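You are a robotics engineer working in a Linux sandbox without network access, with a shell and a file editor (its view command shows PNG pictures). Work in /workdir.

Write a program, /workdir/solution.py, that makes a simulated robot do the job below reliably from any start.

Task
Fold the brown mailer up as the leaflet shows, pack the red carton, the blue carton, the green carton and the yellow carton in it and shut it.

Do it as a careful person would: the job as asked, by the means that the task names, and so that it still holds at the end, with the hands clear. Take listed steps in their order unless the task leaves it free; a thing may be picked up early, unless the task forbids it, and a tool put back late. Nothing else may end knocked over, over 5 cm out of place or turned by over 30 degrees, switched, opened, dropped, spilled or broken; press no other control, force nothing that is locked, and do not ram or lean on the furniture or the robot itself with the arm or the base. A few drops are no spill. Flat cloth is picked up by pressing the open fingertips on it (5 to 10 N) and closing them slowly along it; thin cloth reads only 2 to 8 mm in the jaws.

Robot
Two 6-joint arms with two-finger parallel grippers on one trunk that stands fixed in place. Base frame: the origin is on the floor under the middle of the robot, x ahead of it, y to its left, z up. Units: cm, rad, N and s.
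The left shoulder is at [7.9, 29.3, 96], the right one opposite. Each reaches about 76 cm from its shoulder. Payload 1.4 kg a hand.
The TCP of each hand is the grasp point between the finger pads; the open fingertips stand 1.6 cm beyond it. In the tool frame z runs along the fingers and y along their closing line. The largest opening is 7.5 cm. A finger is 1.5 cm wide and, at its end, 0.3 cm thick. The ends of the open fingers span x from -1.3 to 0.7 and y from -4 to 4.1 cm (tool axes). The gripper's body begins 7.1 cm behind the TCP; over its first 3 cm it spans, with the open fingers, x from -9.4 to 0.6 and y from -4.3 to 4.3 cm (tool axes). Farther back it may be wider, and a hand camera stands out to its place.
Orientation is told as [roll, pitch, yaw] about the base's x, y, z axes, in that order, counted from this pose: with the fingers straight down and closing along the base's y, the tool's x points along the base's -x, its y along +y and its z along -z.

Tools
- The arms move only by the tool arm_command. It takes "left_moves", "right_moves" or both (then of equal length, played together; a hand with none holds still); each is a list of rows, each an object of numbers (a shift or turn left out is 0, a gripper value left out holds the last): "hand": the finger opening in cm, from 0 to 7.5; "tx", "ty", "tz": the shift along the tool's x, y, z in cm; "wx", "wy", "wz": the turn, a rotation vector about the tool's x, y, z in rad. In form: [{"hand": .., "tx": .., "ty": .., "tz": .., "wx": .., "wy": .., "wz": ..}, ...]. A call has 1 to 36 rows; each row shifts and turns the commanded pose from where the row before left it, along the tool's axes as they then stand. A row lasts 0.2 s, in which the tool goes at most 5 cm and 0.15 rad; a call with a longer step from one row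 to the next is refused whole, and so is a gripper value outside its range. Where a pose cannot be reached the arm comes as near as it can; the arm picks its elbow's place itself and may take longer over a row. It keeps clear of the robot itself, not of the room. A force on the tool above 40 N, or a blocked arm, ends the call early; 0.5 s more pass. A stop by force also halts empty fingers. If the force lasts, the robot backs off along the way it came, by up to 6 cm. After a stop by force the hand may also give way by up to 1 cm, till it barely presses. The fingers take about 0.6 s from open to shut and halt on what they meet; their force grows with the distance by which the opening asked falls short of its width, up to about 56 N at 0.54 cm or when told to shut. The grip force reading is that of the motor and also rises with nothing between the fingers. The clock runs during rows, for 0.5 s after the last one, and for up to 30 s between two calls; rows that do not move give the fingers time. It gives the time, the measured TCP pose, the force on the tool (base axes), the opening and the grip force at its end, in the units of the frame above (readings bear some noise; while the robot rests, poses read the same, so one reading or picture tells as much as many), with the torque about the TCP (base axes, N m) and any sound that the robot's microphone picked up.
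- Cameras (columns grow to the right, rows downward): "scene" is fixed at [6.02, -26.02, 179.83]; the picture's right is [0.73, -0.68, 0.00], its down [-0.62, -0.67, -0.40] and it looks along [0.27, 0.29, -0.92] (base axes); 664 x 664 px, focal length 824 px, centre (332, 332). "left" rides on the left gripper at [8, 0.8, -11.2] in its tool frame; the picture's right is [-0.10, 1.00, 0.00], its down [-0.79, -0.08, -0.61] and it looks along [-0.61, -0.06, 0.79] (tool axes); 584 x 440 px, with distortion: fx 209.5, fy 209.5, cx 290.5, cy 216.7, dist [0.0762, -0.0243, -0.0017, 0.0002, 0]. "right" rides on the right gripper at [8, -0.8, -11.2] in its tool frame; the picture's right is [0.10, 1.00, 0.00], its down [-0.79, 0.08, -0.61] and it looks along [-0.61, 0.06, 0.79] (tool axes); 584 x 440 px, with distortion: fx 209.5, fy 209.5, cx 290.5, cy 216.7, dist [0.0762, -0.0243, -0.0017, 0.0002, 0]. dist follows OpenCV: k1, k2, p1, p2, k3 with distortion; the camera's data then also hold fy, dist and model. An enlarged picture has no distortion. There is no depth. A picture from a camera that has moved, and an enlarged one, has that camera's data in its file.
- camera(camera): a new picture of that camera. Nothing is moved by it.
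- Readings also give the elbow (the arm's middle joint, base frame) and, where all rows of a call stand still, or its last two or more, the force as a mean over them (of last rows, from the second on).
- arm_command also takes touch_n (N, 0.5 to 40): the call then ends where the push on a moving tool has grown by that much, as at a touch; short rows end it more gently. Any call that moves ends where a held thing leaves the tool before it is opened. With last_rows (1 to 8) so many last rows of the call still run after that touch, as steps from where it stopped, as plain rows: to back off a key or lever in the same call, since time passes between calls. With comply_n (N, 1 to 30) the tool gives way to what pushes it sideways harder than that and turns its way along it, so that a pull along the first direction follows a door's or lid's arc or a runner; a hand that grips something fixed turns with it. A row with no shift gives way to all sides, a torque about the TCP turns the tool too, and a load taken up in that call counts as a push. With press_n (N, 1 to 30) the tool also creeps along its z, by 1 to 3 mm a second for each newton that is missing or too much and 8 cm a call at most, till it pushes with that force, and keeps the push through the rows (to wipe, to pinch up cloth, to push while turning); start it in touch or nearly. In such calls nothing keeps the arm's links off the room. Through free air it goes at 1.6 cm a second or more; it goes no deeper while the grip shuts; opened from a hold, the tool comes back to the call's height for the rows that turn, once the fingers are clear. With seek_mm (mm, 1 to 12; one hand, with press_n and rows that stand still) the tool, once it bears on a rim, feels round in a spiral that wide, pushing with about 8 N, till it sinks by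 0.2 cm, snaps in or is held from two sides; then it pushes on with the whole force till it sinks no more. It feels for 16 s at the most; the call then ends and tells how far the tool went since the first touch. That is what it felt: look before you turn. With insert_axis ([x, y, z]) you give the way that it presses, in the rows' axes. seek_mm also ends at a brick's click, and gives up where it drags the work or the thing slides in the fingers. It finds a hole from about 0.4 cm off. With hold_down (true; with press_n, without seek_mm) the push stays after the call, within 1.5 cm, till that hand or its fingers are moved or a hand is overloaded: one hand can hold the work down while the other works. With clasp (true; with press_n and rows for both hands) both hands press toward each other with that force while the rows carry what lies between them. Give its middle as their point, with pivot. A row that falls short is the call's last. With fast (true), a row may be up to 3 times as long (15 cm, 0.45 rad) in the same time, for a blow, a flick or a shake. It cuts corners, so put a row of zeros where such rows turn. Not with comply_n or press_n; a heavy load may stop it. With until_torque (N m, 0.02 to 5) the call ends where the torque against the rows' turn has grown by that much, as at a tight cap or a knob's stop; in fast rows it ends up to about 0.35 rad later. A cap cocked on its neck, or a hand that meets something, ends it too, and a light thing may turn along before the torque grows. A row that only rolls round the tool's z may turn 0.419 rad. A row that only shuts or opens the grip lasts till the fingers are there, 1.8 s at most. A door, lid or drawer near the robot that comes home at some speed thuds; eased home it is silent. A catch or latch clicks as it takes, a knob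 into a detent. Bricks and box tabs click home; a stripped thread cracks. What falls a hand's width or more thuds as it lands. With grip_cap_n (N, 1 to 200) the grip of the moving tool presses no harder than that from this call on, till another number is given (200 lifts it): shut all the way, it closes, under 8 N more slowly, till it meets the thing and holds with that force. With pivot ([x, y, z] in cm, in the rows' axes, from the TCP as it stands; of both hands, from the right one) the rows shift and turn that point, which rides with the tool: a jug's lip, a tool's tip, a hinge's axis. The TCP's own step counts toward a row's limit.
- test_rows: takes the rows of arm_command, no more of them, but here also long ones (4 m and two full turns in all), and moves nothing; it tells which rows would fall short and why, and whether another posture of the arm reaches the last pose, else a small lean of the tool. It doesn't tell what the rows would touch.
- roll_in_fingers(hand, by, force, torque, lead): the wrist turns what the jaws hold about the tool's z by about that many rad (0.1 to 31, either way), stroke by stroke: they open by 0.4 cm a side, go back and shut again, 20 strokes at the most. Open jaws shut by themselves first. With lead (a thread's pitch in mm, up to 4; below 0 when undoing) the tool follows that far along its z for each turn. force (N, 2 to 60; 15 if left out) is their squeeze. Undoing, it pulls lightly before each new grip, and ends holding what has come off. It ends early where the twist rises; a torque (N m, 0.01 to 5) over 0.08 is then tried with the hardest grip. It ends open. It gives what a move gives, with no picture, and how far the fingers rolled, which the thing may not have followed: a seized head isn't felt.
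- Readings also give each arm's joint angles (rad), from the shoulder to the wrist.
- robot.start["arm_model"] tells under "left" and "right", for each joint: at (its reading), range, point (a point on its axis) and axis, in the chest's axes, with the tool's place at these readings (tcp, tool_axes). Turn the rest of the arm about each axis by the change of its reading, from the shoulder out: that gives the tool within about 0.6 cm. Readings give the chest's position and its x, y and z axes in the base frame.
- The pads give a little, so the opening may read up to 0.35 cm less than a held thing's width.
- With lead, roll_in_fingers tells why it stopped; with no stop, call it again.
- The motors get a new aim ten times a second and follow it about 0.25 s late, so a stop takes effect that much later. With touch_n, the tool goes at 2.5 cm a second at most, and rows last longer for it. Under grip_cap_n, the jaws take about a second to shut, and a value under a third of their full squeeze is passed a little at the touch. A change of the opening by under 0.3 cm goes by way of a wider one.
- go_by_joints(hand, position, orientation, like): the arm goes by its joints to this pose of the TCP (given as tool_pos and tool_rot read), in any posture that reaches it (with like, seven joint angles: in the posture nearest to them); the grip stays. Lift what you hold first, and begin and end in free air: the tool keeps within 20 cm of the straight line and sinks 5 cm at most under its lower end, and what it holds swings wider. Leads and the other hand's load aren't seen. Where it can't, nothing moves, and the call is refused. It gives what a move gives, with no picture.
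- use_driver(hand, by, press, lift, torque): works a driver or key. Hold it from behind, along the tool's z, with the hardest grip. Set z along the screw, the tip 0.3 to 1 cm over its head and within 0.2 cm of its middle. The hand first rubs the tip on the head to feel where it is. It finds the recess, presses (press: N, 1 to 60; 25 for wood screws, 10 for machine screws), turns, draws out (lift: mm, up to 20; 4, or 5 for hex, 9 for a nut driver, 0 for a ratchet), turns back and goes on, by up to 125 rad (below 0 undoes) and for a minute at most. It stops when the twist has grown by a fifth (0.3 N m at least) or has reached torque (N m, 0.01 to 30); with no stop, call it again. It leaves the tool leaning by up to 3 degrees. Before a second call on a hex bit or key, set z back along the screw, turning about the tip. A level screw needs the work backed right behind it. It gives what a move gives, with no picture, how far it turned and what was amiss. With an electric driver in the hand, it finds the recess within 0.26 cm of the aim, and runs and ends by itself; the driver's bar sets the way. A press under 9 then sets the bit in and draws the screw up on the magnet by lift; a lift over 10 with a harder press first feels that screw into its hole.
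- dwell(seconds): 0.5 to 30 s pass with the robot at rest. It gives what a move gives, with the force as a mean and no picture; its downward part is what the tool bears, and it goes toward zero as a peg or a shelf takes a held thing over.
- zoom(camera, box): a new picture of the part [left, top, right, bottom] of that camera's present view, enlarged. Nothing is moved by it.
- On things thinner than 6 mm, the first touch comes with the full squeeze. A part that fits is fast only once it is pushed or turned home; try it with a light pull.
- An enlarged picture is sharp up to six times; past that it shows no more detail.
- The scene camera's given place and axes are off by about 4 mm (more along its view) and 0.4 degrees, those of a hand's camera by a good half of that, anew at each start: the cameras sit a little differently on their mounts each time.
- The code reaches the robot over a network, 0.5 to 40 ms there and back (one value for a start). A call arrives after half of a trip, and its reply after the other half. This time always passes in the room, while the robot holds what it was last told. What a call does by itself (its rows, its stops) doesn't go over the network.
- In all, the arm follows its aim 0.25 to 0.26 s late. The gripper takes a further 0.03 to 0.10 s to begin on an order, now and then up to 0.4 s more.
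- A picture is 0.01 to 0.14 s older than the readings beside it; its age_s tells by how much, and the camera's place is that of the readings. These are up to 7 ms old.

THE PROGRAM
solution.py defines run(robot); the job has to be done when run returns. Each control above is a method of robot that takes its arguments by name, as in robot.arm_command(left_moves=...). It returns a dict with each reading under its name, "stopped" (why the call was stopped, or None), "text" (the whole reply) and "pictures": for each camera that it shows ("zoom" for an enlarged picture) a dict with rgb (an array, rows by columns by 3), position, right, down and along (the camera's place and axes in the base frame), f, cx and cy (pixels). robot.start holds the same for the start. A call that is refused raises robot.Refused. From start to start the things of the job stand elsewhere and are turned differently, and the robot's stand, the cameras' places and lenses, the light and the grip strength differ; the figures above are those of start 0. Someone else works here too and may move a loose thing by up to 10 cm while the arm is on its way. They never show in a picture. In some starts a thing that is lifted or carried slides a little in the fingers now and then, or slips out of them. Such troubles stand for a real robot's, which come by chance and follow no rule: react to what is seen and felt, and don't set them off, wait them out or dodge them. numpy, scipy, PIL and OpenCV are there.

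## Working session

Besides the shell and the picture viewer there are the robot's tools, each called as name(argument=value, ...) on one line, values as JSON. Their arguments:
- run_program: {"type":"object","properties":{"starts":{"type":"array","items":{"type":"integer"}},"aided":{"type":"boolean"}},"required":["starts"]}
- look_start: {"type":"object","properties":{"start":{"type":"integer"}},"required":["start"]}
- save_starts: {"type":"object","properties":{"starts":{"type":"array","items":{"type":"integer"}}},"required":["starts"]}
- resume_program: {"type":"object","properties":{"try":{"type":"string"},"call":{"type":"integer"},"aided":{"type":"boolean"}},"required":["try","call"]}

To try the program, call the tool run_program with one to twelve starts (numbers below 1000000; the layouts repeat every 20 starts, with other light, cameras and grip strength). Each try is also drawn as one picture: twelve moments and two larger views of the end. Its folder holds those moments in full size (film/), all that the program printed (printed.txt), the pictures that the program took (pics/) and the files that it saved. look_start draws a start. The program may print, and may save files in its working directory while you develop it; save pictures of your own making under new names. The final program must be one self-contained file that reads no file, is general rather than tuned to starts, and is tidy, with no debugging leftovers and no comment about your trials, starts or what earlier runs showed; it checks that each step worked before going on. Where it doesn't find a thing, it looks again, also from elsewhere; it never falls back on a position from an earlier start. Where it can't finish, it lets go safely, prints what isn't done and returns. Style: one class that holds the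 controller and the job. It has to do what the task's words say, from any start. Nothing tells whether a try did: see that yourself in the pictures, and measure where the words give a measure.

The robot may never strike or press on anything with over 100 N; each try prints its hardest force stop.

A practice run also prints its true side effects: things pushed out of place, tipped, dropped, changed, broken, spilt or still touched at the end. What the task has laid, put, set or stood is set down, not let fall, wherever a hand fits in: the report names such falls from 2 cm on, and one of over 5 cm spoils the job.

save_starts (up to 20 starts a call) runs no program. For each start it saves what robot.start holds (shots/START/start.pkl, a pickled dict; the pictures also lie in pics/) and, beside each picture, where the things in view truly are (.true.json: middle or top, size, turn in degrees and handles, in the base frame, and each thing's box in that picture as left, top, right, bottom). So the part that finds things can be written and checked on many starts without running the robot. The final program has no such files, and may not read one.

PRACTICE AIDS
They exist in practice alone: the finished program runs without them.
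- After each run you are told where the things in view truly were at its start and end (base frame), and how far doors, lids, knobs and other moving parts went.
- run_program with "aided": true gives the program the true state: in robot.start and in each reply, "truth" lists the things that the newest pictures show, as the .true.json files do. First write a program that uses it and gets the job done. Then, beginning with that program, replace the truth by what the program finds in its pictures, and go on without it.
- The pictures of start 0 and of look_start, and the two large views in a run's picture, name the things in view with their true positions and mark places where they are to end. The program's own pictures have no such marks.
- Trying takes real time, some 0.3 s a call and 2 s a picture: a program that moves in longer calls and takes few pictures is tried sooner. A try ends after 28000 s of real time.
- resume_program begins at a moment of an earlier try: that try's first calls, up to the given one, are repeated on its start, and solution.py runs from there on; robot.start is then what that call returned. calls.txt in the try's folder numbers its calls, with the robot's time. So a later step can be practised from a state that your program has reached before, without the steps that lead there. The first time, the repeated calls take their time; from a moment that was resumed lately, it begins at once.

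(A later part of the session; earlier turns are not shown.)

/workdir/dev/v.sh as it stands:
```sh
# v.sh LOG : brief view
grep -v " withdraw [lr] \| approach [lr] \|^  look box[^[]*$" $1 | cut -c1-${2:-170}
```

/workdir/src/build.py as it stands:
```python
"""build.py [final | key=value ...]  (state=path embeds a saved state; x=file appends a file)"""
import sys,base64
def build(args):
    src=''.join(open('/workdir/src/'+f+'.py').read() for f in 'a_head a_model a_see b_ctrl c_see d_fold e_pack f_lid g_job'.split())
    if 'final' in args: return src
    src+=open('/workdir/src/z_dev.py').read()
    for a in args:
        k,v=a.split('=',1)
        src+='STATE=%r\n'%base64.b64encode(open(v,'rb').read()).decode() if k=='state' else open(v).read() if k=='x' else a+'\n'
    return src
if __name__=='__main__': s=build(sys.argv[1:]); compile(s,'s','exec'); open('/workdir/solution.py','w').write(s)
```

```bash
cd /workdir; python3 src/build.py LAST=5; sh dev/v.sh /tmp/s14/log.txt | grep -A36 "locking the left"
```

```text
-- locking the left wall
164 288 hold_front r @-5.4,2.5,3.6 e-0.0,0.0,-0.0 F1,1,4 w4.00  box 34.9,0.5,0.3/0
165 290 pinch r @-5.4,2.5,3.6 e0.0,0.0,-0.0 F1,1,4 w0.24  box 35.0,0.5,0.5/0 F=89
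166 290 carry r @-5.4,2.5,3.6 e-0.0,0.0,-0.0 F-5,2,4 w0.24  box 35.1,0.5,0.4/0
167 292 hold_front r @-5.4,2.5,3.6 e0.2,-0.3,0.2 F-5,2,18 w0.24  box 35.1,0.5,0.3/0
170 294 roll_wall r @-5.5,2.8,5.5 e-0.0,0.1,-0.1 F4,-5,-3 w0.24  box 35.1,0.2,-0.1/9 F=81
171 296 roll_wall l @-2.3,18.5,0.5 e0.0,0.2,-0.2 F6,5,-3 w-0.10  box 34.7,-0.7,-0.8/7 Lo=4 Li=2
172 298 roll_wall r @-5.5,2.5,3.6 e0.0,-0.1,0.2 F-5,7,21 w0.24  box 34.9,0.2,-0.8/0 F=91 Lo=8 Lt=5 Li=5
174 301 roll_wall l @-2.3,8.4,9.6 e-0.0,-0.1,0.1 F-5,5,2 w-0.10  box 35.0,0.2,-1.2/0 Lfe=90 Lbe=90 Lo=90 Lt=8
175 302 roll_wall l @-2.3,7.0,9.5 e0.0,0.1,-0.1 F-1,2,4 w-0.10  box 35.0,0.2,-1.2/0 Lt=19 Li=11
176 304 roll_wall l @-2.3,7.4,6.7 e-0.4,0.3,-0.4 F-1,1,7 w5.00  box 35.0,0.2,-1.1/0 Lt=47
177 305 roll_wall l @-2.3,7.0,5.4 e-0.1,0.2,-0.1 F-4,4,6 w5.01  box 35.0,0.2,-1.2/0 Lt=70 Li=9
178 306 roll_wall l @-2.3,6.9,4.1 e0.0,0.1,-0.0 F-4,4,4 w5.00  box 35.1,0.2,-1.2/0 Lt=91
179 306 roll_wall l @-2.3,7.0,3.5 e0.0,0.2,-0.0 F-4,5,5 w4.41  box 35.1,0.2,-1.2/0 Lt=104
180 307 roll_wall l @-2.3,7.3,2.9 e0.1,0.1,0.0 F-3,5,5 w3.81  box 35.1,0.2,-1.3/0 Lt=108 Li=18
181 308 roll_wall l @-2.3,7.6,2.5 e0.1,0.1,0.1 F-3,5,5 w3.05  box 35.1,0.2,-1.3/0 Li=34
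182 309 roll_wall l @-2.3,8.0,2.2 e0.2,0.1,0.2 F-4,6,7 w2.21  box 35.2,0.2,-1.3/0 Li=50
183 310 roll_wall l @-2.3,8.5,1.6 e0.3,-0.3,0.7 F-6,6,20 w2.07  box 35.2,0.2,-1.5/0 Lt=104 Li=55
184 312 roll_wall l @-2.3,8.5,1.6 e0.6,-0.5,0.5 F1,1,23 w2.11  box 35.3,0.1,-1.6/0 Lt=100 Li=61
185 314 roll_wall l @-2.3,8.5,1.6 e0.7,-0.6,0.2 F2,-0,22 w2.09  box 35.3,0.1,-1.6/0 Lt=95 Li=68
186 315 roll_wall l @-2.3,8.5,1.6 e0.7,-0.6,-0.1 F4,-2,20 w1.97  box 35.2,0.1,-1.5/0 Lt=88 Li=78
187 318 roll_wall l @-2.3,8.5,1.6 e-0.1,0.3,-0.2 F-0,1,-4 w3.00  box 35.1,0.3,-0.4/0 Lt=74 Li=103
  look box 35.1,0.3,-0.7/0 [Lo=53] [Lt=61] [Li=58]
192 325 roll_wall l @-2.3,18.5,0.5 e-0.0,-0.0,0.0 F6,4,-3 w-0.09  box 35.1,0.3,-0.8/0 Lfe=88 Lo=51
193 326 roll_wall r @-5.4,2.5,3.6 e0.2,-0.3,0.2 F-1,1,15 w0.24  box 35.1,0.3,-0.8/0
195 330 roll_wall l @-2.3,8.4,9.6 e0.0,-0.5,0.2 F-5,4,0 w-0.09  box 35.1,0.3,-0.8/0
196 331 roll_wall l @-2.3,7.0,9.5 e-0.1,-0.4,0.2 F-0,-1,4 w-0.09  box 35.1,0.3,-0.8/0
197 332 roll_wall l @-2.3,7.4,6.7 e-0.6,-0.6,0.7 F-2,7,18 w4.98  box 35.2,0.3,-1.1/0 Lfe=104 Lbe=109 Lo=59
198 333 roll_wall l @-2.3,7.0,5.4 e-0.5,-1.8,1.3 F-7,1,12 w4.96  box 35.3,0.3,-1.4/0 Lfe=89 Lbe=88 Lo=75 Lt=52 Li=72
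199 334 roll_wall l @-2.3,6.9,4.1 e-0.3,-2.2,1.0 F-6,-3,4 w4.97  box 35.4,0.3,-1.3/0 Lo=85 Li=90
200 335 roll_wall l @-2.3,7.0,3.5 e-0.2,-2.2,1.0 F-6,-1,8 w4.37  box 35.5,0.3,-1.3/0 Lt=73 Li=75
201 336 roll_wall l @-2.3,7.3,2.9 e-0.1,-2.3,0.8 F-6,-1,7 w3.76  box 35.5,0.3,-1.3/0 Lo=87 Lt=76
202 336 roll_wall l @-2.3,7.6,2.5 e0.1,-2.2,0.7 F-5,-0,7 w3.00  box 35.5,0.3,-1.4/0 Lt=79 Li=77
203 337 roll_wall l @-2.3,8.0,2.2 e0.2,-2.2,0.5 F-5,0,6 w2.15  box 35.6,0.3,-1.4/0
204 339 roll_wall l @-2.3,8.5,1.6 e0.3,-1.5,0.3 F-4,1,4 w-0.09  box 35.6,0.3,-1.4/0 Lt=81 Li=82
205 340 roll_wall l @-2.3,8.5,1.6 e0.4,-1.8,0.2 F2,-4,8 w-0.09  box 35.6,0.3,-1.3/0
206 342 roll_wall l @-2.3,8.5,1.6 e0.3,-2.0,-0.0 F3,-6,10 w-0.10  box 35.5,0.3,-1.2/0 Li=79
--
FAILED RuntimeError: locking the left wall did not work

END box 35.9,-0.3,-0.5/0 F=88 B=89 Lfe=86 Lbe=87 Lo=53 Lt=61 Li=59 Rfe=90 Rbe=90 Ro=90 Rt=82 Ri=97
```

run_program(starts=[14], aided=true)

```text
start 14: the program ran to its end; ended at 323 s after 219 calls; force stops 0; side effects: none; picture: runs/049_start14/film.png
truly, at the start (base frame, cm): brown mailer middle [33.5, 0.3, 74.1], turned -83.0 degrees; red carton middle [50.5, 20.3, 75.0], turned -134.0 degrees; brown mailer inside top [33.9, 0.3, 74.3], turned -83.0 degrees; blue carton middle [49.8, -21.6, 75.0], turned 89.0 degrees; green carton middle [58.0, 20.4, 75.0], turned 83.0 degrees; yellow carton middle [55.6, -16.1, 75.0], turned -110.0 degrees; brown mailer right inner wall middle [35.6, -17.3, 74.1], turned to -0.0 degrees (shut 90.0, open 0.0); brown mailer left inner wall middle [31.3, 17.8, 74.1], turned to -0.0 degrees (shut 90.0, open 0.0); brown mailer right wall top middle [35.3, -14.3, 74.1], turned to -0.0 degrees (shut 90.0,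 open 0.0); brown mailer right front ear middle [27.1, -11.3, 74.1], turned to -0.0 degrees (shut 90.0, open 0.0); brown mailer left wall top middle [31.7, 14.8, 74.1], turned to -0.0 degrees (shut 90.0, open 0.0); brown mailer right outer wall middle [34.9, -11.3, 74.1], turned to -0.0 degrees (shut 90.0, open 0.0)
truly, at the end (base frame, cm): brown mailer middle [38.2, 0.2, 74.2], turned -83.0 degrees; red carton middle [50.5, 20.3, 75.0], turned -134.0 degrees; brown mailer inside top [38.6, 0.2, 74.3], turned -83.0 degrees; blue carton middle [49.9, -21.9, 75.0], turned 89.0 degrees; green carton middle [58.0, 20.4, 75.0], turned 83.0 degrees; yellow carton middle [55.6, -16.1, 75.0], turned -110.0 degrees; brown mailer left inner wall middle [36.0, 17.7, 74.3], turned to 1.0 degrees (shut 90.0, open 0.0); brown mailer right inner wall middle [40.4, -17.4, 74.2], turned to 0.7 degrees (shut 90.0, open 0.0); brown mailer left lid wing middle [44.6, 10.7, 84.4], turned to -1.4 degrees (shut 90.0, open 0.0); brown mailer left wall top middle [36.4, 14.7, 74.2], turned to 0.9 degrees (shut 90.0, open 0.0); brown mailer right wall top middle [40.0, -14.4, 74.2], turned to -0.6 degrees (shut 90.0, open 0.0); brown mailer left outer wall middle [36.7, 11.7, 74.2], turned to 0.3 degrees (shut 90.0, open 0.0); brown mailer left back ear middle [43.1, 11.5, 76.6], turned to -16.6 degrees (shut 90.0, open 0.0); brown mailer right front ear middle [31.8, -11.4, 74.2], turned to 1.0 degrees (shut 90.0, open 0.0); brown mailer right lid wing middle [46.9, -8.5, 84.4], turned to 0.3 degrees (shut 90.0, open 0.0); brown mailer right outer wall middle [39.6, -11.3, 74.2], turned to -0.0 degrees (shut 90.0, open 0.0)
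truly, parts that move: brown mailer right inner wall turns from 90 (shut) to 0 (open) degrees: -0 at the start, -0 to 1 on the way, 0.7 at the end; brown mailer left inner wall turns from 90 (shut) to 0 (open) degrees: -0 at the start, -0 to 1.2 on the way, 1 at the end; brown mailer right wall top turns from 90 (shut) to 0 (open) degrees: -0 at the start, -0.9 to 0.1 on the way, -0.6 at the end; brown mailer right front ear turns from 90 (shut) to 0 (open) degrees: -0 at the start, -0 to 2.2 on the way, 1 at the end; brown mailer left wall top turns from 90 (shut) to 0 (open) degrees: -0 at the start, -0 to 1.2 on the way, 0.9 at the end; brown mailer right outer wall turns from 90 (shut) to 0 (open) degrees: -0 at the start, -0.1 to 2.6 on the way, -0 at the end; brown mailer left outer wall turns from 90 (shut) to 0 (open) degrees: -0 at the start, -0 to 5.5 on the way, 0.3 at the end; brown mailer left front ear turns from 90 (shut) to 0 (open) degrees: -0 at the start, -0 to 0.7 on the way, 0.5 at the end
```

```bash
cd /workdir; sh dev/v.sh runs/049_start14/log.txt | grep -A150 "MARK 1"
```

```text
== MARK 1 call 76 t 85.6 box 33.5,0.3,7.0/0
-- lifting the back wall
78 91 press_down r @6.5,5.0,0.3 e-0.3,0.2,0.0 F-0,-1,29 w0.00  box 33.5,0.3,7.0/0
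80 93 pry_ear l @7.3,14.2,1.0 e-0.4,0.2,0.1 F0,0,2 w0.00  box 33.5,0.3,7.0/0
81 95 pry_ear l @7.3,14.0,0.0 e-0.2,0.2,0.0 F-0,1,10 w0.00  box 33.5,0.3,7.0/0
82 96 pry_ear l @7.3,13.5,0.0 e-0.1,-0.1,0.1 F-5,13,4 w0.00  box 33.5,0.3,7.0/0
83 100 pry_ear l @7.3,12.3,3.2 e0.2,-1.2,0.1 F-0,1,-1 w0.00  box 33.5,0.3,7.0/0 Lbe=12
84 101 pry_ear l @7.3,14.5,3.7 e0.2,-0.1,-0.1 F3,-2,-2 w0.00  box 33.5,0.3,7.0/0
  look box 33.5,0.3,7.0/0 [Lbe=12]
lifting the back wall: the ear slipped off the finger
  look box 33.5,0.3,7.0/0 [B=0] [Lbe=12]
96 114 press_down r @6.5,5.0,0.3 e-0.3,0.2,0.0 F-1,0,29 w0.00  box 33.5,0.3,7.0/0
98 116 pry_ear l @7.3,14.2,1.0 e-0.3,0.2,0.1 F-0,1,2 w0.00  box 33.5,0.3,7.0/0
99 118 pry_ear l @7.3,14.0,0.0 e-0.2,0.2,0.0 F-3,2,8 w0.00  box 33.5,0.3,7.0/0
100 119 pry_ear l @7.3,13.5,0.0 e-0.1,-0.1,0.1 F4,5,7 w0.00  box 33.5,0.3,7.0/0
101 123 pry_ear l @7.3,12.3,3.2 e-0.0,-0.7,0.1 F0,1,-2 w0.00  box 33.5,0.3,7.0/0 Lbe=56
102 124 pry_ear l @7.3,14.5,3.7 e0.0,-0.0,-0.1 F5,-2,-0 w0.00  box 33.5,0.3,7.0/0 Lbe=26
  look box 33.5,0.3,7.0/0 [Lbe=26]
108 130 lift_back l @7.0,12.1,1.6 e-0.3,0.1,0.2 F1,0,2 w3.97  box 33.5,0.3,7.0/0
109 132 lift_back l @7.0,9.2,1.4 e0.4,0.0,-0.1 F5,2,6 w0.26  box 33.5,0.2,7.0/0 Lbe=58
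110 134 pinch l @7.0,9.2,1.4 e0.4,0.0,-0.0 F3,0,3 w0.26  box 33.5,0.2,7.0/0
115 147 lift_back l @4.6,9.2,2.4 e-0.3,-0.3,0.3 F-0,-0,3 w0.21  box 35.4,-1.4,23.0/0 B=61 Lid=0 Lbe=45
116 149 lift_back l @5.9,9.2,2.3 e0.8,-0.1,0.5 F-3,0,2 w0.21  box 35.2,-0.6,15.0/1 B=33 Lbe=55
117 150 carry l @5.9,9.2,2.3 e0.3,0.1,0.2 F-3,0,1 w0.21  box 35.9,-0.4,8.0/0
  look box 35.7,-0.5,8.0/0 [B=30] [Lbe=34]
-- folding the back
125 159 press_down r @-0.0,16.8,0.3 e-0.3,0.1,0.1 F0,1,28 w0.00  box 35.7,-0.5,8.0/0
129 162 fold_back l @22.1,5.8,4.9 e-0.2,-0.0,0.2 F-5,1,2 w0.02  box 35.7,-0.5,8.0/0
130 166 fold_back l @7.1,5.8,17.1 e0.4,0.1,-0.2 F3,1,-1 w0.02  box 35.7,-0.5,8.0/3 Lid=8 Rfe=2 Ro=3
131 168 fold_back l @5.9,-2.0,11.2 e0.4,-0.1,0.1 F-4,4,-1 w0.02  box 35.7,-0.5,8.0/0 B=84 Lid=6 Ro=-0
132 172 fold_back l @2.3,-3.0,3.6 e-1.3,0.3,0.8 F-0,-0,10 w0.02  box 35.7,-0.5,8.0/0 B=139 Rbe=-4
133 173 crease l @1.8,-3.0,2.8 e-1.6,0.2,0.8 F1,1,14 w0.02  box 35.7,-0.5,8.0/0 B=146 Lid=17 Rbe=-18
134 176 crease l @1.8,-3.0,2.8 e-1.8,0.1,0.4 F1,0,18 w0.02  box 35.7,-0.5,8.0/0 B=151 Rbe=-34
135 178 crease l @1.8,-3.0,2.8 e-2.0,0.2,-0.1 F-0,-1,16 w0.02  box 35.7,-0.5,8.0/0 B=157 Lid=12 Rbe=-57
136 179 crease l @1.8,-3.0,2.8 e-2.0,0.3,-0.4 F-3,-0,11 w0.02  box 35.7,-0.5,8.0/0 B=161 Lid=10 Lbe=-73 Rbe=-73
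137 181 crease l @1.8,-3.0,2.8 e-1.9,0.3,-0.4 F-1,-5,10 w0.02  box 35.7,-0.5,8.0/0
138 183 crease l @1.8,-3.0,2.8 e-1.9,0.3,-0.4 F-1,-3,6 w0.02  box 35.7,-0.5,8.0/0
139 187 fold_back l @7.3,-0.0,10.0 e-0.3,0.1,-0.3 F4,-3,-2 w0.02  box 35.7,-0.5,8.0/0 B=98 Lid=6 Rbe=-40
  look box 35.7,-0.5,8.0/0 [B=98]
== MARK 2 call 143 t 190.6 box 35.7,-0.5,8.0/0 B=98 Lid=6 Lbe=-40 Rbe=-40
-- lifting the front wall
151 201 hold_lid l @3.9,6.2,7.9 e-0.4,0.1,-0.0 F-2,2,2 w5.00  box 35.7,-0.5,8.0/0
152 202 pinch l @3.9,6.2,7.9 e-0.0,0.0,0.1 F0,1,3 w0.19  box 35.7,-0.5,8.0/0
153 203 carry l @3.9,6.2,7.9 e0.6,0.1,0.2 F-2,1,2 w0.19  box 35.8,0.4,1.0/1
154 205 lift_front l @9.2,6.2,6.9 e1.0,-0.4,1.1 F-0,-2,7 w0.19  box 37.7,-0.3,0.0/6 B=82 Lid=-10 Lbe=-24
156 211 lift_front r @-5.9,3.5,7.9 e0.2,0.2,0.2 F-1,-1,2 w5.97  box 37.4,-0.2,0.0/6
157 213 pinch r @-5.9,3.5,7.9 e0.2,0.0,0.2 F-0,-0,1 w0.00  box 37.4,-0.2,0.0/6
lifting the front wall: the fingers missed the front
  look box 38.3,0.4,-2.0/0 [F=1]
169 232 hold_lid l @6.4,6.2,7.9 e-0.7,0.1,-0.1 F4,1,-3 w4.98  box 38.3,0.4,-2.0/0
170 234 pinch l @6.4,6.2,7.9 e-0.2,0.1,-0.1 F0,0,-0 w0.18  box 38.0,0.5,-2.0/1
171 235 carry l @6.4,6.2,7.9 e-0.2,0.0,-0.1 F4,1,0 w0.18  box 34.8,0.6,0.0/0
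172 237 lift_front l @11.1,6.2,5.3 e0.7,-0.3,0.3 F-5,-1,2 w0.18  box 37.2,-0.1,1.0/40 Lbe=-8
174 243 lift_front r @-5.9,3.5,7.9 e-0.1,1.4,0.0 F-17,6,12 w5.94  box 39.1,-0.1,5.0/37 B=90 Lid=-10 Lbe=-7 Lo=6 Lw=-4
175 245 pinch r @-5.9,3.5,7.9 e-0.3,1.0,-0.3 F-7,3,5 w0.04  box 38.2,0.0,3.0/25 B=77
lifting the front wall: the fingers missed the front
  look box 38.4,0.5,-1.0/0 [F=1]
187 264 hold_lid l @6.9,6.2,7.8 e-0.2,-0.0,-0.4 F4,1,-2 w5.03  box 38.4,0.5,-1.0/0
188 266 pinch l @6.9,6.2,7.8 e-0.0,-0.0,-0.4 F4,1,-1 w0.22  box 38.4,0.5,-1.0/0
189 267 carry l @6.9,6.2,7.8 e-0.1,0.1,-0.2 F4,1,0 w0.22  box 34.9,0.7,0.0/0
190 270 lift_front l @11.4,6.2,4.9 e0.1,0.2,0.4 F1,-2,9 w0.22 STRAIN5 box 37.1,0.0,3.0/38 Lbe=-7
192 275 lift_front r @-5.9,3.5,7.9 e-0.3,1.8,-0.2 F-12,5,10 w5.95  box 38.9,-0.1,8.0/36 B=88 Lid=-14 Lo=5 Lw=-6
193 277 pinch r @-5.9,3.5,7.9 e0.0,0.0,0.3 F-1,1,1 w0.00  box 36.8,0.1,4.0/26 B=67 Lid=-3 Lo=0 Lw=-1
lifting the front wall: the fingers missed the front
  look box 36.8,0.6,2.0/0 [F=0]
204 296 hold_lid l @7.4,6.2,7.7 e-0.6,0.1,-0.3 F4,-0,-3 w4.99  box 36.8,0.6,2.0/0
205 298 pinch l @7.4,6.2,7.7 e-0.2,0.0,-0.3 F3,1,0 w0.20  box 36.6,0.6,2.0/1
206 299 carry l @7.4,6.2,7.7 e-0.1,0.1,-0.2 F4,-0,-1 w0.20  box 35.1,0.7,0.0/1
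207 301 lift_front l @11.7,6.2,4.5 e-0.0,0.2,1.1 F5,-3,14 w0.20 STRAIN10 box 37.3,-0.1,4.0/36 Lbe=-12
209 307 lift_front r @-5.9,3.5,7.9 e-0.1,1.6,-0.1 F-11,7,8 w5.96  box 39.4,-0.5,9.0/36 B=94 Lid=-22 Lbe=-6 Lo=4 Lw=-5
210 309 pinch r @-5.9,3.5,7.9 e-0.3,1.2,-0.4 F-6,3,4 w0.00  box 38.3,-0.4,7.0/23 B=78 Lid=-19 Lw=-3
lifting the front wall: the fingers missed the front
  look box 38.2,0.2,7.0/0 [F=0]
FAILED RuntimeError: lifting the front wall did not work

END box 38.2,0.2,7.0/0 B=79 Lid=-6 Lbe=-17 Rbe=-22
```

```bash
cd /workdir; for r in 030 031 032; do echo == $r; sed 's/  */ /g; s/[A-Za-z]*~[-0-9]* //g' runs/${r}_start14/log.txt | grep -v "^ pic" | cut -c1-200 | tail -26; done; cat dev/st5.py | cut -c1-250
```

```text
== 030
look 262.0 r aim [ 1.5 -3. 7. ] at [ 1.36 -2.49 7.22] F [-2.7 -2.2 1.4] w 7.5 box[36.3 -0.3 0.2] -1/0 Lfe=89 Li=111 Lo=90 Lt=68 Lbe=89 Lid=-2 B=82 Rbe=69 Rfe=81
open 263.3 l aim [-2.3 8.3 2.3] at [-2.26 8.24 2.42] F [-0.6 2.3 3. ] w 2.38 box[36.3 0. 0.1] -1/0 Lfe=89 Li=90 Lo=88 Lt=68 Lbe=89 Lid=-1 Rbe=69 B=81 Rfe=81
up 265.9 l aim [-2.3 8.5 3.3] at [-2.44 8.56 3.01] F [ 0.4 0.3 -2.8] w 0.87 box[35.9 -0.4 0.6] -1/2 Lfe=89 Li=110 Lo=89 Lt=69 Lbe=89 B=81 Rbe=69 Rfe=81
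low 266.9 l aim [-2.3 8.5 1.2] at [-2.52 8.58 1.33] F [-0.3 0.1 3.5] w 2.37 box[36.1 0.3 0.1] -1/0 Lfe=89 Li=92 Lo=88 Lt=70 Lbe=89 Lid=-1 Rbe=69 B=80 F=82
shut 268.6 l aim [-2.3 8.5 1.2] at [-2.36 8.55 1.32] F [-3.2 1.4 3.9] w 0.81 box[36.3 -0.5 0.2] -1/0 Lfe=89 Lo=89 Li=110 Lt=69 Lbe=89 B=80 Rbe=69 Rfe=81
lean10 269.9 l aim [-2.3 8.5 1.2] at [-2.36 8.8 1.29] F [-1.2 -0.4 10.6] w 0.81 box[36.3 -0.4 1.4] -1/8 Lfe=89 Lo=89 Li=110 Lt=69 Lbe=89 Rbe=69 Rfe=81 B=80 Lid=-5
lean20 271.0 l aim [-2.3 8.5 1.2] at [-2.27 8.92 1.26] F [-1. -0.8 11. ] w 0.87 box[36.3 -0.1 2.6] -2/16 Lfe=89 Lo=89 Li=111 Lt=68 Rbe=69 Rfe=81 Lbe=89 B=80 F=82
lean-10 273.1 l aim [-2.3 8.5 1.2] at [-2.11 7.76 1.35] F [-2.3 2.7 2.3] w 0.85 ['left hand out of reach, approached as far as the arm can: row 8 (row 8: the arm would meet the other arm; short by 0.1
lean0 273.9 l aim [-2.11 7.76 1.35] at [-2.03 7.87 1.35] F [-0.1 0.5 2.6] w 0.85 box[36.7 -1.2 0.2] 0/1 Lfe=89 Lo=90 Li=110 Lt=70 Lbe=89 Lid=-1 B=81 F=82 Rfe=81 Rbe=69
open 275.3 l aim [-2.11 7.76 1.35] at [-2.1 7.96 1.31] F [ 0.2 -1.2 2.3] w 3.03 box[36.5 -0.2 0.1] -1/0 Lfe=89 Li=89 Lo=88 Lt=67 Lbe=89 F=82 Rbe=69 Rfe=81 B=81
off 277.2 l aim [-6. 18. 14.] at [-5.83 18.11 14.11] F [ 1.9 -2.6 0.5] w 2.96 box[27.3 4.6 5.1] 1/75 Rfe=76 Lfe=82 Rbe=69 Lt=49 Li=63 Lo=51 B~179
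== 031
B 258.8 r aim [ 5.24 -6.49 7.41] at [ 5.09 -6.56 7.3 ] F [ 5.3 -0.9 3. ] w 0.23 box[36. -0.3 0.1] -3/0 Lfe=89 Li=112 Lo=90 Lt=67 Rbe=69 Lid=5 F=83 B=87 Rfe=81
open 259.8 l aim [-2.3 7.8 1.4] at [-2.15 7.79 1.81] F [-1.8 2.6 5.3] w 2.64 box[36.1 -0.2 0.2] -3/0 Lfe=89 Li=85 Lo=89 Lt=72 Rbe=69 F=82 Lid=4 B=87 Rfe=81
shut 261.7 l aim [-2.3 8.5 1.4] at [-1.88 8.63 1.61] F [-1.9 2.4 7.4] w 0.93 box[36.1 -0.3 0.1] -3/0 Lfe=89 Li=110 Lo=90 Lt=69 Rbe=69 Lid=4 F=82 B=88 Rfe=81
wait 264.5 l aim [-2.3 8.5 1.4] at [-1.86 8.66 1.61] F [-3.4 2.9 5.9] w 0.92 box[36.1 -0.3 0.1] -3/0 Lfe=89 Li=110 Lo=90 Lt=69 Rbe=69 Lid=4 F=82 B=88 Rfe=81
rel 266.0 r aim [ 5.24 -6.49 7.41] at [ 5.06 -6.48 7.32] F [-0.9 0.1 -0.2] w 5.01 box[36.1 -0.3 0.1] -3/0 Lfe=89 Li=110 Lo=90 Lt=69 Rbe=69 F=82 B=88 Rfe=81
front 269.4 r aim [-8. 2. 4.8] at [-8.43 1.75 4.6 ] F [-1.3 -0.6 1.9] w 0.02 box[36.1 -0.3 0.1] -3/0 Lfe=89 Li=110 Lo=90 Lt=69 F=82 Rfe=81 B=88 Rbe=69
F0 270.7 r aim [-5.7 2. 4.8] at [-5.91 2.1 5. ] F [-4.3 -1.6 2.7] w 0.02 box[36.1 -0.3 0.1] -3/0 Lfe=89 Li=110 Lo=90 Lt=69 F=87 Rfe=81 B=88 Rbe=69
F3 271.6 r aim [-5.7 2. 4.8] at [-5.3 2.11 4.96] F [-5.9 -3.4 2.8] w 0.02 box[36.2 -0.3 0.1] -2/0 Lfe=89 Li=110 Lo=90 Lt=70 F=91 Rfe=81 B=88 Rbe=69
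F6 272.6 r aim [-5.7 2. 4.8] at [-4.38 1.9 4.96] F [-5.1 -2.1 3. ] w 0.02 box[37. -0.2 0.2] 0/0 Lfe=89 Li=109 Lo=90 Lt=70 F=91 Rfe=81 B=88 Rbe=69
look 275.1 r aim [ 1.5 -4. 7. ] at [ 1.29 -3.72 7.02] F [-3.4 -0.9 0.7] w 7.48 box[37. -0.3 0.1] 0/0 Lfe=89 Li=109 Lo=90 Lt=70 Rfe=81 Rbe=69 F=91 B=85
down12 276.9 l aim [-2.45 8.56 1.4 ] at [-1.77 8.66 1.47] F [ 3.6 -0.1 12. ] w 0.93 box[37. -0.3 0.1] 0/0 Lfe=89 Li=105 Lo=89 Lt=75 Lbe=89 Rfe=81 Rbe=69 F=91
down22 278.7 l aim [-2.45 8.56 1.4 ] at [-1.94 8.82 1.26] F [ 3.1 -1.6 15.4] w 0.94 ['heard: click'] box[37. -0.3 0.2] 0/0 Lfe=89 Li=99 Lo=89 Lt=81 Lbe=89 Rfe=81 Rbe=69 F=91
down30 280.2 l aim [-2.45 8.56 1.4 ] at [-2.15 8.99 0.9 ] F [ 2.2 -1.8 16.3] w 0.94 box[37. -0.3 0.2] 0/0 Lfe=89 Lo=89 Li=98 Lt=81 Lbe=89 Rfe=81 Rbe=69 F=91
1.3 283.1 l aim [-2.45 8.56 1.4 ] at [-2.36 8.71 1.28] F [ 0.5 -0.8 -1.4] w 1.31 box[36.7 -0.1 0.2] 0/0 Lfe=89 Lo=89 Li=98 Lt=81 Lbe=89 Rbe=69 Rfe=81 Lid=-1 F=91
open 284.4 l aim [-2.45 8.56 1.4 ] at [-2.41 8.68 1.29] F [ 1. -0.2 -2.4] w 3.01 box[36.7 -0.1 0.2] 0/0 Lfe=89 Lo=89 Li=98 Lt=81 Lbe=89 Rbe=69 Rfe=81 Lid=-1 F=91
== 032
wallhold 288.6 l aim [-2. 8.5 2.5] at [-2.15 8.74 2.27] F [ 2.4 -1.5 0.3] w 0.87 box[35.7 0.1 0.2] 1/0 Lfe=89 Li=99 Lo=89 Lt=81 Lbe=89 Rbe=69 Rfe=81 Lid=-3 B=83 F=90
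lifted 292.9 l aim [-0.85 8.66 2.83] at [-1.22 9.38 2.49] F [ 1.7 -3.7 -2.6] w 0.87 box[35.4 0.4 0.9] 1/3 Lfe=89 Li=99 Lo=89 Lt=81 Lbe=89 F=90 B=83 B~86
down 296.4 l aim [-0.85 8.42 2.5 ] at [-1.38 8.89 2.12] F [1.3 1.8 2.1] w 0.86 box[35.5 0.3 0.2] 1/0 Lfe=89 Li=99 Lo=90 Lt=81 Ri=3 Lbe=89 Rt=4 Ro=7 F=90 B=83
o60 299.2 r aim [ -2.3 -13.88 8.2 ] at [ -2.71 -13.52 8.42] F [ 3.8 -2.3 -2.8] w 0.0 box[35.3 0.4 0.2] 0/0 Lfe=89 Li=99 Lo=90 Lt=81 Ri=7 Lbe=89 Rt=10 Ro=54 Rfe=86 F=89
o95 300.9 r aim [-2.3 -8.35 9.64] at [-2.39 -7.83 10. ] F [-3.4 -2.7 0.6] w 0.0 box[35.3 0.4 0.1] 0/0 Lfe=89 Li=99 Lo=90 Lt=81 Ri=6 Lbe=89 Rt=9 Rfe=89 Ro=89 F=89
t120 301.9 r aim [-2.3 -7.03 9.46] at [-2.61 -7.45 9.31] F [-0.2 -0.7 2.6] w 0.0 box[35.3 0.4 0.2] 0/0 Lfe=89 Li=99 Lo=90 Lt=81 Ri=9 Lbe=89 Rt=13 Rfe=90 Ro=90 F=89
a145 303.5 r aim [-2.3 -7.45 6.67] at [-3.2 -7.81 6.03] F [-1.7 -1.2 4.1] w 4.92 box[35.3 0.4 0.1] 0/0 Lfe=89 Li=99 Lo=90 Lt=81 Rt=49 Ri=11 Rfe=90 Lbe=89 Ro=90 Rbe=90 F=89
a170 304.6 r aim [-2.3 -6.98 5.36] at [-2.37 -6.81 5.53] F [-1.9 -0.5 3.3] w 5.3 box[35.3 0.4 0.1] 0/0 Lfe=89 Li=99 Lo=90 Lt=81 Rt=65 Ri=11 Rfe=89 Ro=90 Lbe=89 Rbe=89 F=89
a195 305.6 r aim [-2.3 -6.92 4.13] at [-2.27 -6.73 4.27] F [-1.3 -1.8 2.6] w 4.98 box[35.3 0.4 0.1] 0/0 Lfe=89 Li=99 Lo=90 Lt=81 Rt=86 Ri=13 Rfe=89 Ro=90 Lbe=89 Rbe=89 F=89
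a210 306.3 r aim [-2.3 -7. 3.48] at [-2.23 -6.83 3.6 ] F [-1.7 -1.6 2.3] w 4.39 box[35.3 0.4 0.1] 0/0 Lfe=89 Li=99 Lo=90 Lt=81 Rt=88 Rfe=89 Ri=25 Ro=90 Lbe=89 Rbe=89 F=89
a225 307.7 r aim [-2.3 -7.25 2.93] at [-2.2 -7.04 3.1 ] F [-2.2 -2.6 2.6] w 3.82 box[35.3 0.4 0.1] 0/0 Lfe=89 Li=99 Lo=90 Rfe=89 Lt=81 Rt=89 Ri=39 Ro=90 Lbe=89 Rbe=89 F=89
a240 309.2 r aim [-2.3 -7.6 2.5] at [-2.12 -7.47 2.56] F [-2.4 -2.2 1.5] w 2.88 box[35.3 0.4 0.1] 0/0 Lfe=89 Rfe=89 Li=99 Lo=90 Lt=81 Ri=58 Rt=89 Ro=89 Lbe=89 Rbe=89 F=89
a255 310.0 r aim [-2.3 -8.02 2.18] at [-2.17 -7.83 2.4 ] F [-2.4 -3.4 7.5] w 1.93 box[35.3 0.4 0.1] 0/0 Rfe=89 Lfe=89 Li=99 Lo=90 Lt=81 Ri=72 Ro=89 Rt=89 Lbe=89 Rbe=89 F=89
shut 311.7 r aim [-2.3 -8.5 1.6] at [-2.18 -7.91 2.1 ] F [-0.4 -0.3 16.5] w 1.94 box[35.2 0.4 0.1] 0/0 Rfe=89 Lfe=89 Li=99 Lo=90 Ri=72 Lt=81 Ro=89 Rt=90 Lbe=89 Rbe=89 F=89
down12 313.5 r aim [-2.3 -8.5 1.6] at [-2.27 -8.12 1.92] F [-2.4 -0.7 25.5] w 1.95 box[35.2 0.4 0.1] 0/0 Rfe=89 Lfe=89 Li=99 Lo=90 Ri=72 Lt=81 Ro=89 Rt=89 Lbe=89 Rbe=89 F=89
down22 315.2 r aim [-2.3 -8.5 1.6] at [-2.6 -8.33 1.56] F [-1.7 -1.3 26. ] w 1.96 box[35.2 0.4 0.1] 0/0 Rfe=89 Lfe=89 Li=99 Lo=90 Ri=72 Ro=89 Lt=81 Rt=89 Lbe=89 Rbe=89 F=89
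down30 316.8 r aim [-2.3 -8.5 1.6] at [-2.57 -8.36 1.15] F [ 1.3 2.3 21.4] w 2.16 box[35.2 0.4 0.1] 0/0 Rfe=89 Lfe=89 Li=99 Lo=90 Ri=73 Ro=88 Lt=81 Rt=89 Lbe=89 Rbe=89 F=89
open 319.9 r aim [-2.3 -8.5 1.6] at [-2.29 -8.57 1.52] F [ 2.1 1.6 -0.8] w 2.94 box[35.3 0.3 0.1] 0/0 Rfe=89 Lfe=89 Li=99 Lo=90 Ro=89 Ri=101 Lt=81 Rt=77 Lbe=89 Rbe=89 F=89
off 321.9 r aim [ -6. -18. 14.] at [ -5.52 -18.1 14.1 ] F [1.9 0.6 0. ] w 2.94 box[35.3 0.3 0.1] 0/0 Lfe=89 Li=99 Lo=90 Lt=81 Lbe=89 F=89 B=83 Rt=77
def QS(s,lean,lu): return rv([0,-np.radians(lu),0])@ori(0,0,-lean*s)
def SA(s,u,lu,H,r,a,lean,F):
    n=np.array([0,-s*np.sin(np.radians(a)),np.cos(np.radians(a))]); return (arc([u,H[0]*s,H[1]],[0,s,0],r,a)-.35*n,QS(s,lean,lu),None,n*F)
def lidpose(s,th,v=6.2):
    return about([5.15,0,.15],[0,90-th,0],[5.15,v*s,8+(v-6.2)*.36],ori(-90*s,0,-70*s))
def lidhold(b,h,th):
    s=sg(h); b.track()
    b.mv(h,([-2,20*s,13],ori(-90*s,0,-55*s),5),lidpose(s,th,15)); b.mv(h,lidpose(s,th),step=2); b.mv(h,(None,None,0),still=3,tag='lidpinch')
    b.mv(h,*[lidpose(s,t) for t in np.linspace(th,91,4)],Fo([0,0,-8]),step=.7,tag='lidhold')
def lift(b,h,u=1):
    o=other(h); s=sg(h); b.track(); G,OG=b.aim[o]
    b.mv(h,([u,24*s,6],QS(s,45,0),0)); p,R=about([0,-8.83*s,0],[3*s,0,0],G,OG)
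    b.mv(o,Fo(0),(p+[0,0,1.5],R),step=1,tag='lifted')
    b.mv(h,([u,22*s,.5],),([u,18.5*s,.5],),step=1.5); b.mv(o,(G,OG),Fo([0,0,-8]),step=1,tag='down'); b.track()
def two(s,P,Q,lu=0):
    "pads at P (inner) and Q (outer), left-hand coordinates"
    P=np.array(P)*[1,s,1]; Q=np.array(Q)*[1,s,1]; g=np.linalg.norm(Q-P); y=(Q-P)/g*s; z=np.array([np.tan(np.radians(lu)),0,-1]); z-=y*(z@y); z/=np.linalg.norm(z)
    return (P+Q)/2,np.array([np.cross(y,z),y,z]).T,min(g,7.5)
def side(b,h,u=-2.3,lu=18,front=True):
    o=other(h); s=sg(h); b.track()
    A=lambda *a,lu=lu:SA(s,u,lu,*a)
    b.mv(h,*[A((8.83,.15),9.5,a,l,1.5,lu=lu*a/60) for a,l in ((20,45),(40,45),(60,40))],step=1,tag='o60')
    b.mv(h,*[A((8.83,.15),9.5,a,l,1.5) for a,l in ((78,30),(95,25))],step=1,tag='o95'); b.shot()
    b.mv(h,A((8.83,5.65),4.2,120,30,2.5),step=.7,tag='t120')
    T=[(145,(-3,9.5,5)),(148,(-7,9.6,5)),(150,(-7.6,7.5,4.8)),(150,(-5.5,7.5,4.6)),(170,(-5.5,7.5,4.6)),(188,(-5.5,7.5,4)),(190,(-6.2,9.4,4)),(192,(-4.5,9.7,3.6)),(195,(-2.3,9.2,3.2))]
    if not front: T=[(145,(u,9.3,5)),(170,(u,9.2,4)),(195,(u,9.2,3.2))]
    for a,Q in T+[(210,(u,9.1,2.8)),(225,(u,9.1,2.5)),(240,(u,9.1,2.3)),(255,(u,9.1,2.1))]:
        P,_,_,F=SA(1,u,0,(8.83,5.65),4.2,a,0,2.5) if a<=180 else SA(1,u,0,(8.2,5.65),3.6,a,0,2.5)
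        for k in range(3):
            b.mv(h,(*two(s,P,Q,lu),F*[1,0,1]),step=.7,tag='a%d'%a)
            if not b.last['stopped']: break
        if a in (188,): b.shot()
    R=QS(s,0,lu); b.mv(h,([u,8.5*s,1.6],R,0,0),step=.3,still=3,grip_cap_n=12,tag='shut')
    for f in (12,22,30):
        b.mv(h,([u,8.5*s,1.6],R,0,[0,0,-f]),still=3,tag='down%d'%f)
        if 'click' in b.last['text']: break
    b.mv(h,Fo(0),(None,None,3),still=2,tag='open',grip_cap_n=200); b.mv(h,([u-3,8.5*s,9],),([-6,18*s,14],),tag='off'); b.shot()
def stage5(b): drop(b,R_); lidhold(b,R_,b.ang('B') or 65); b.shot(); lift(b,L_); side(b,L_)
```

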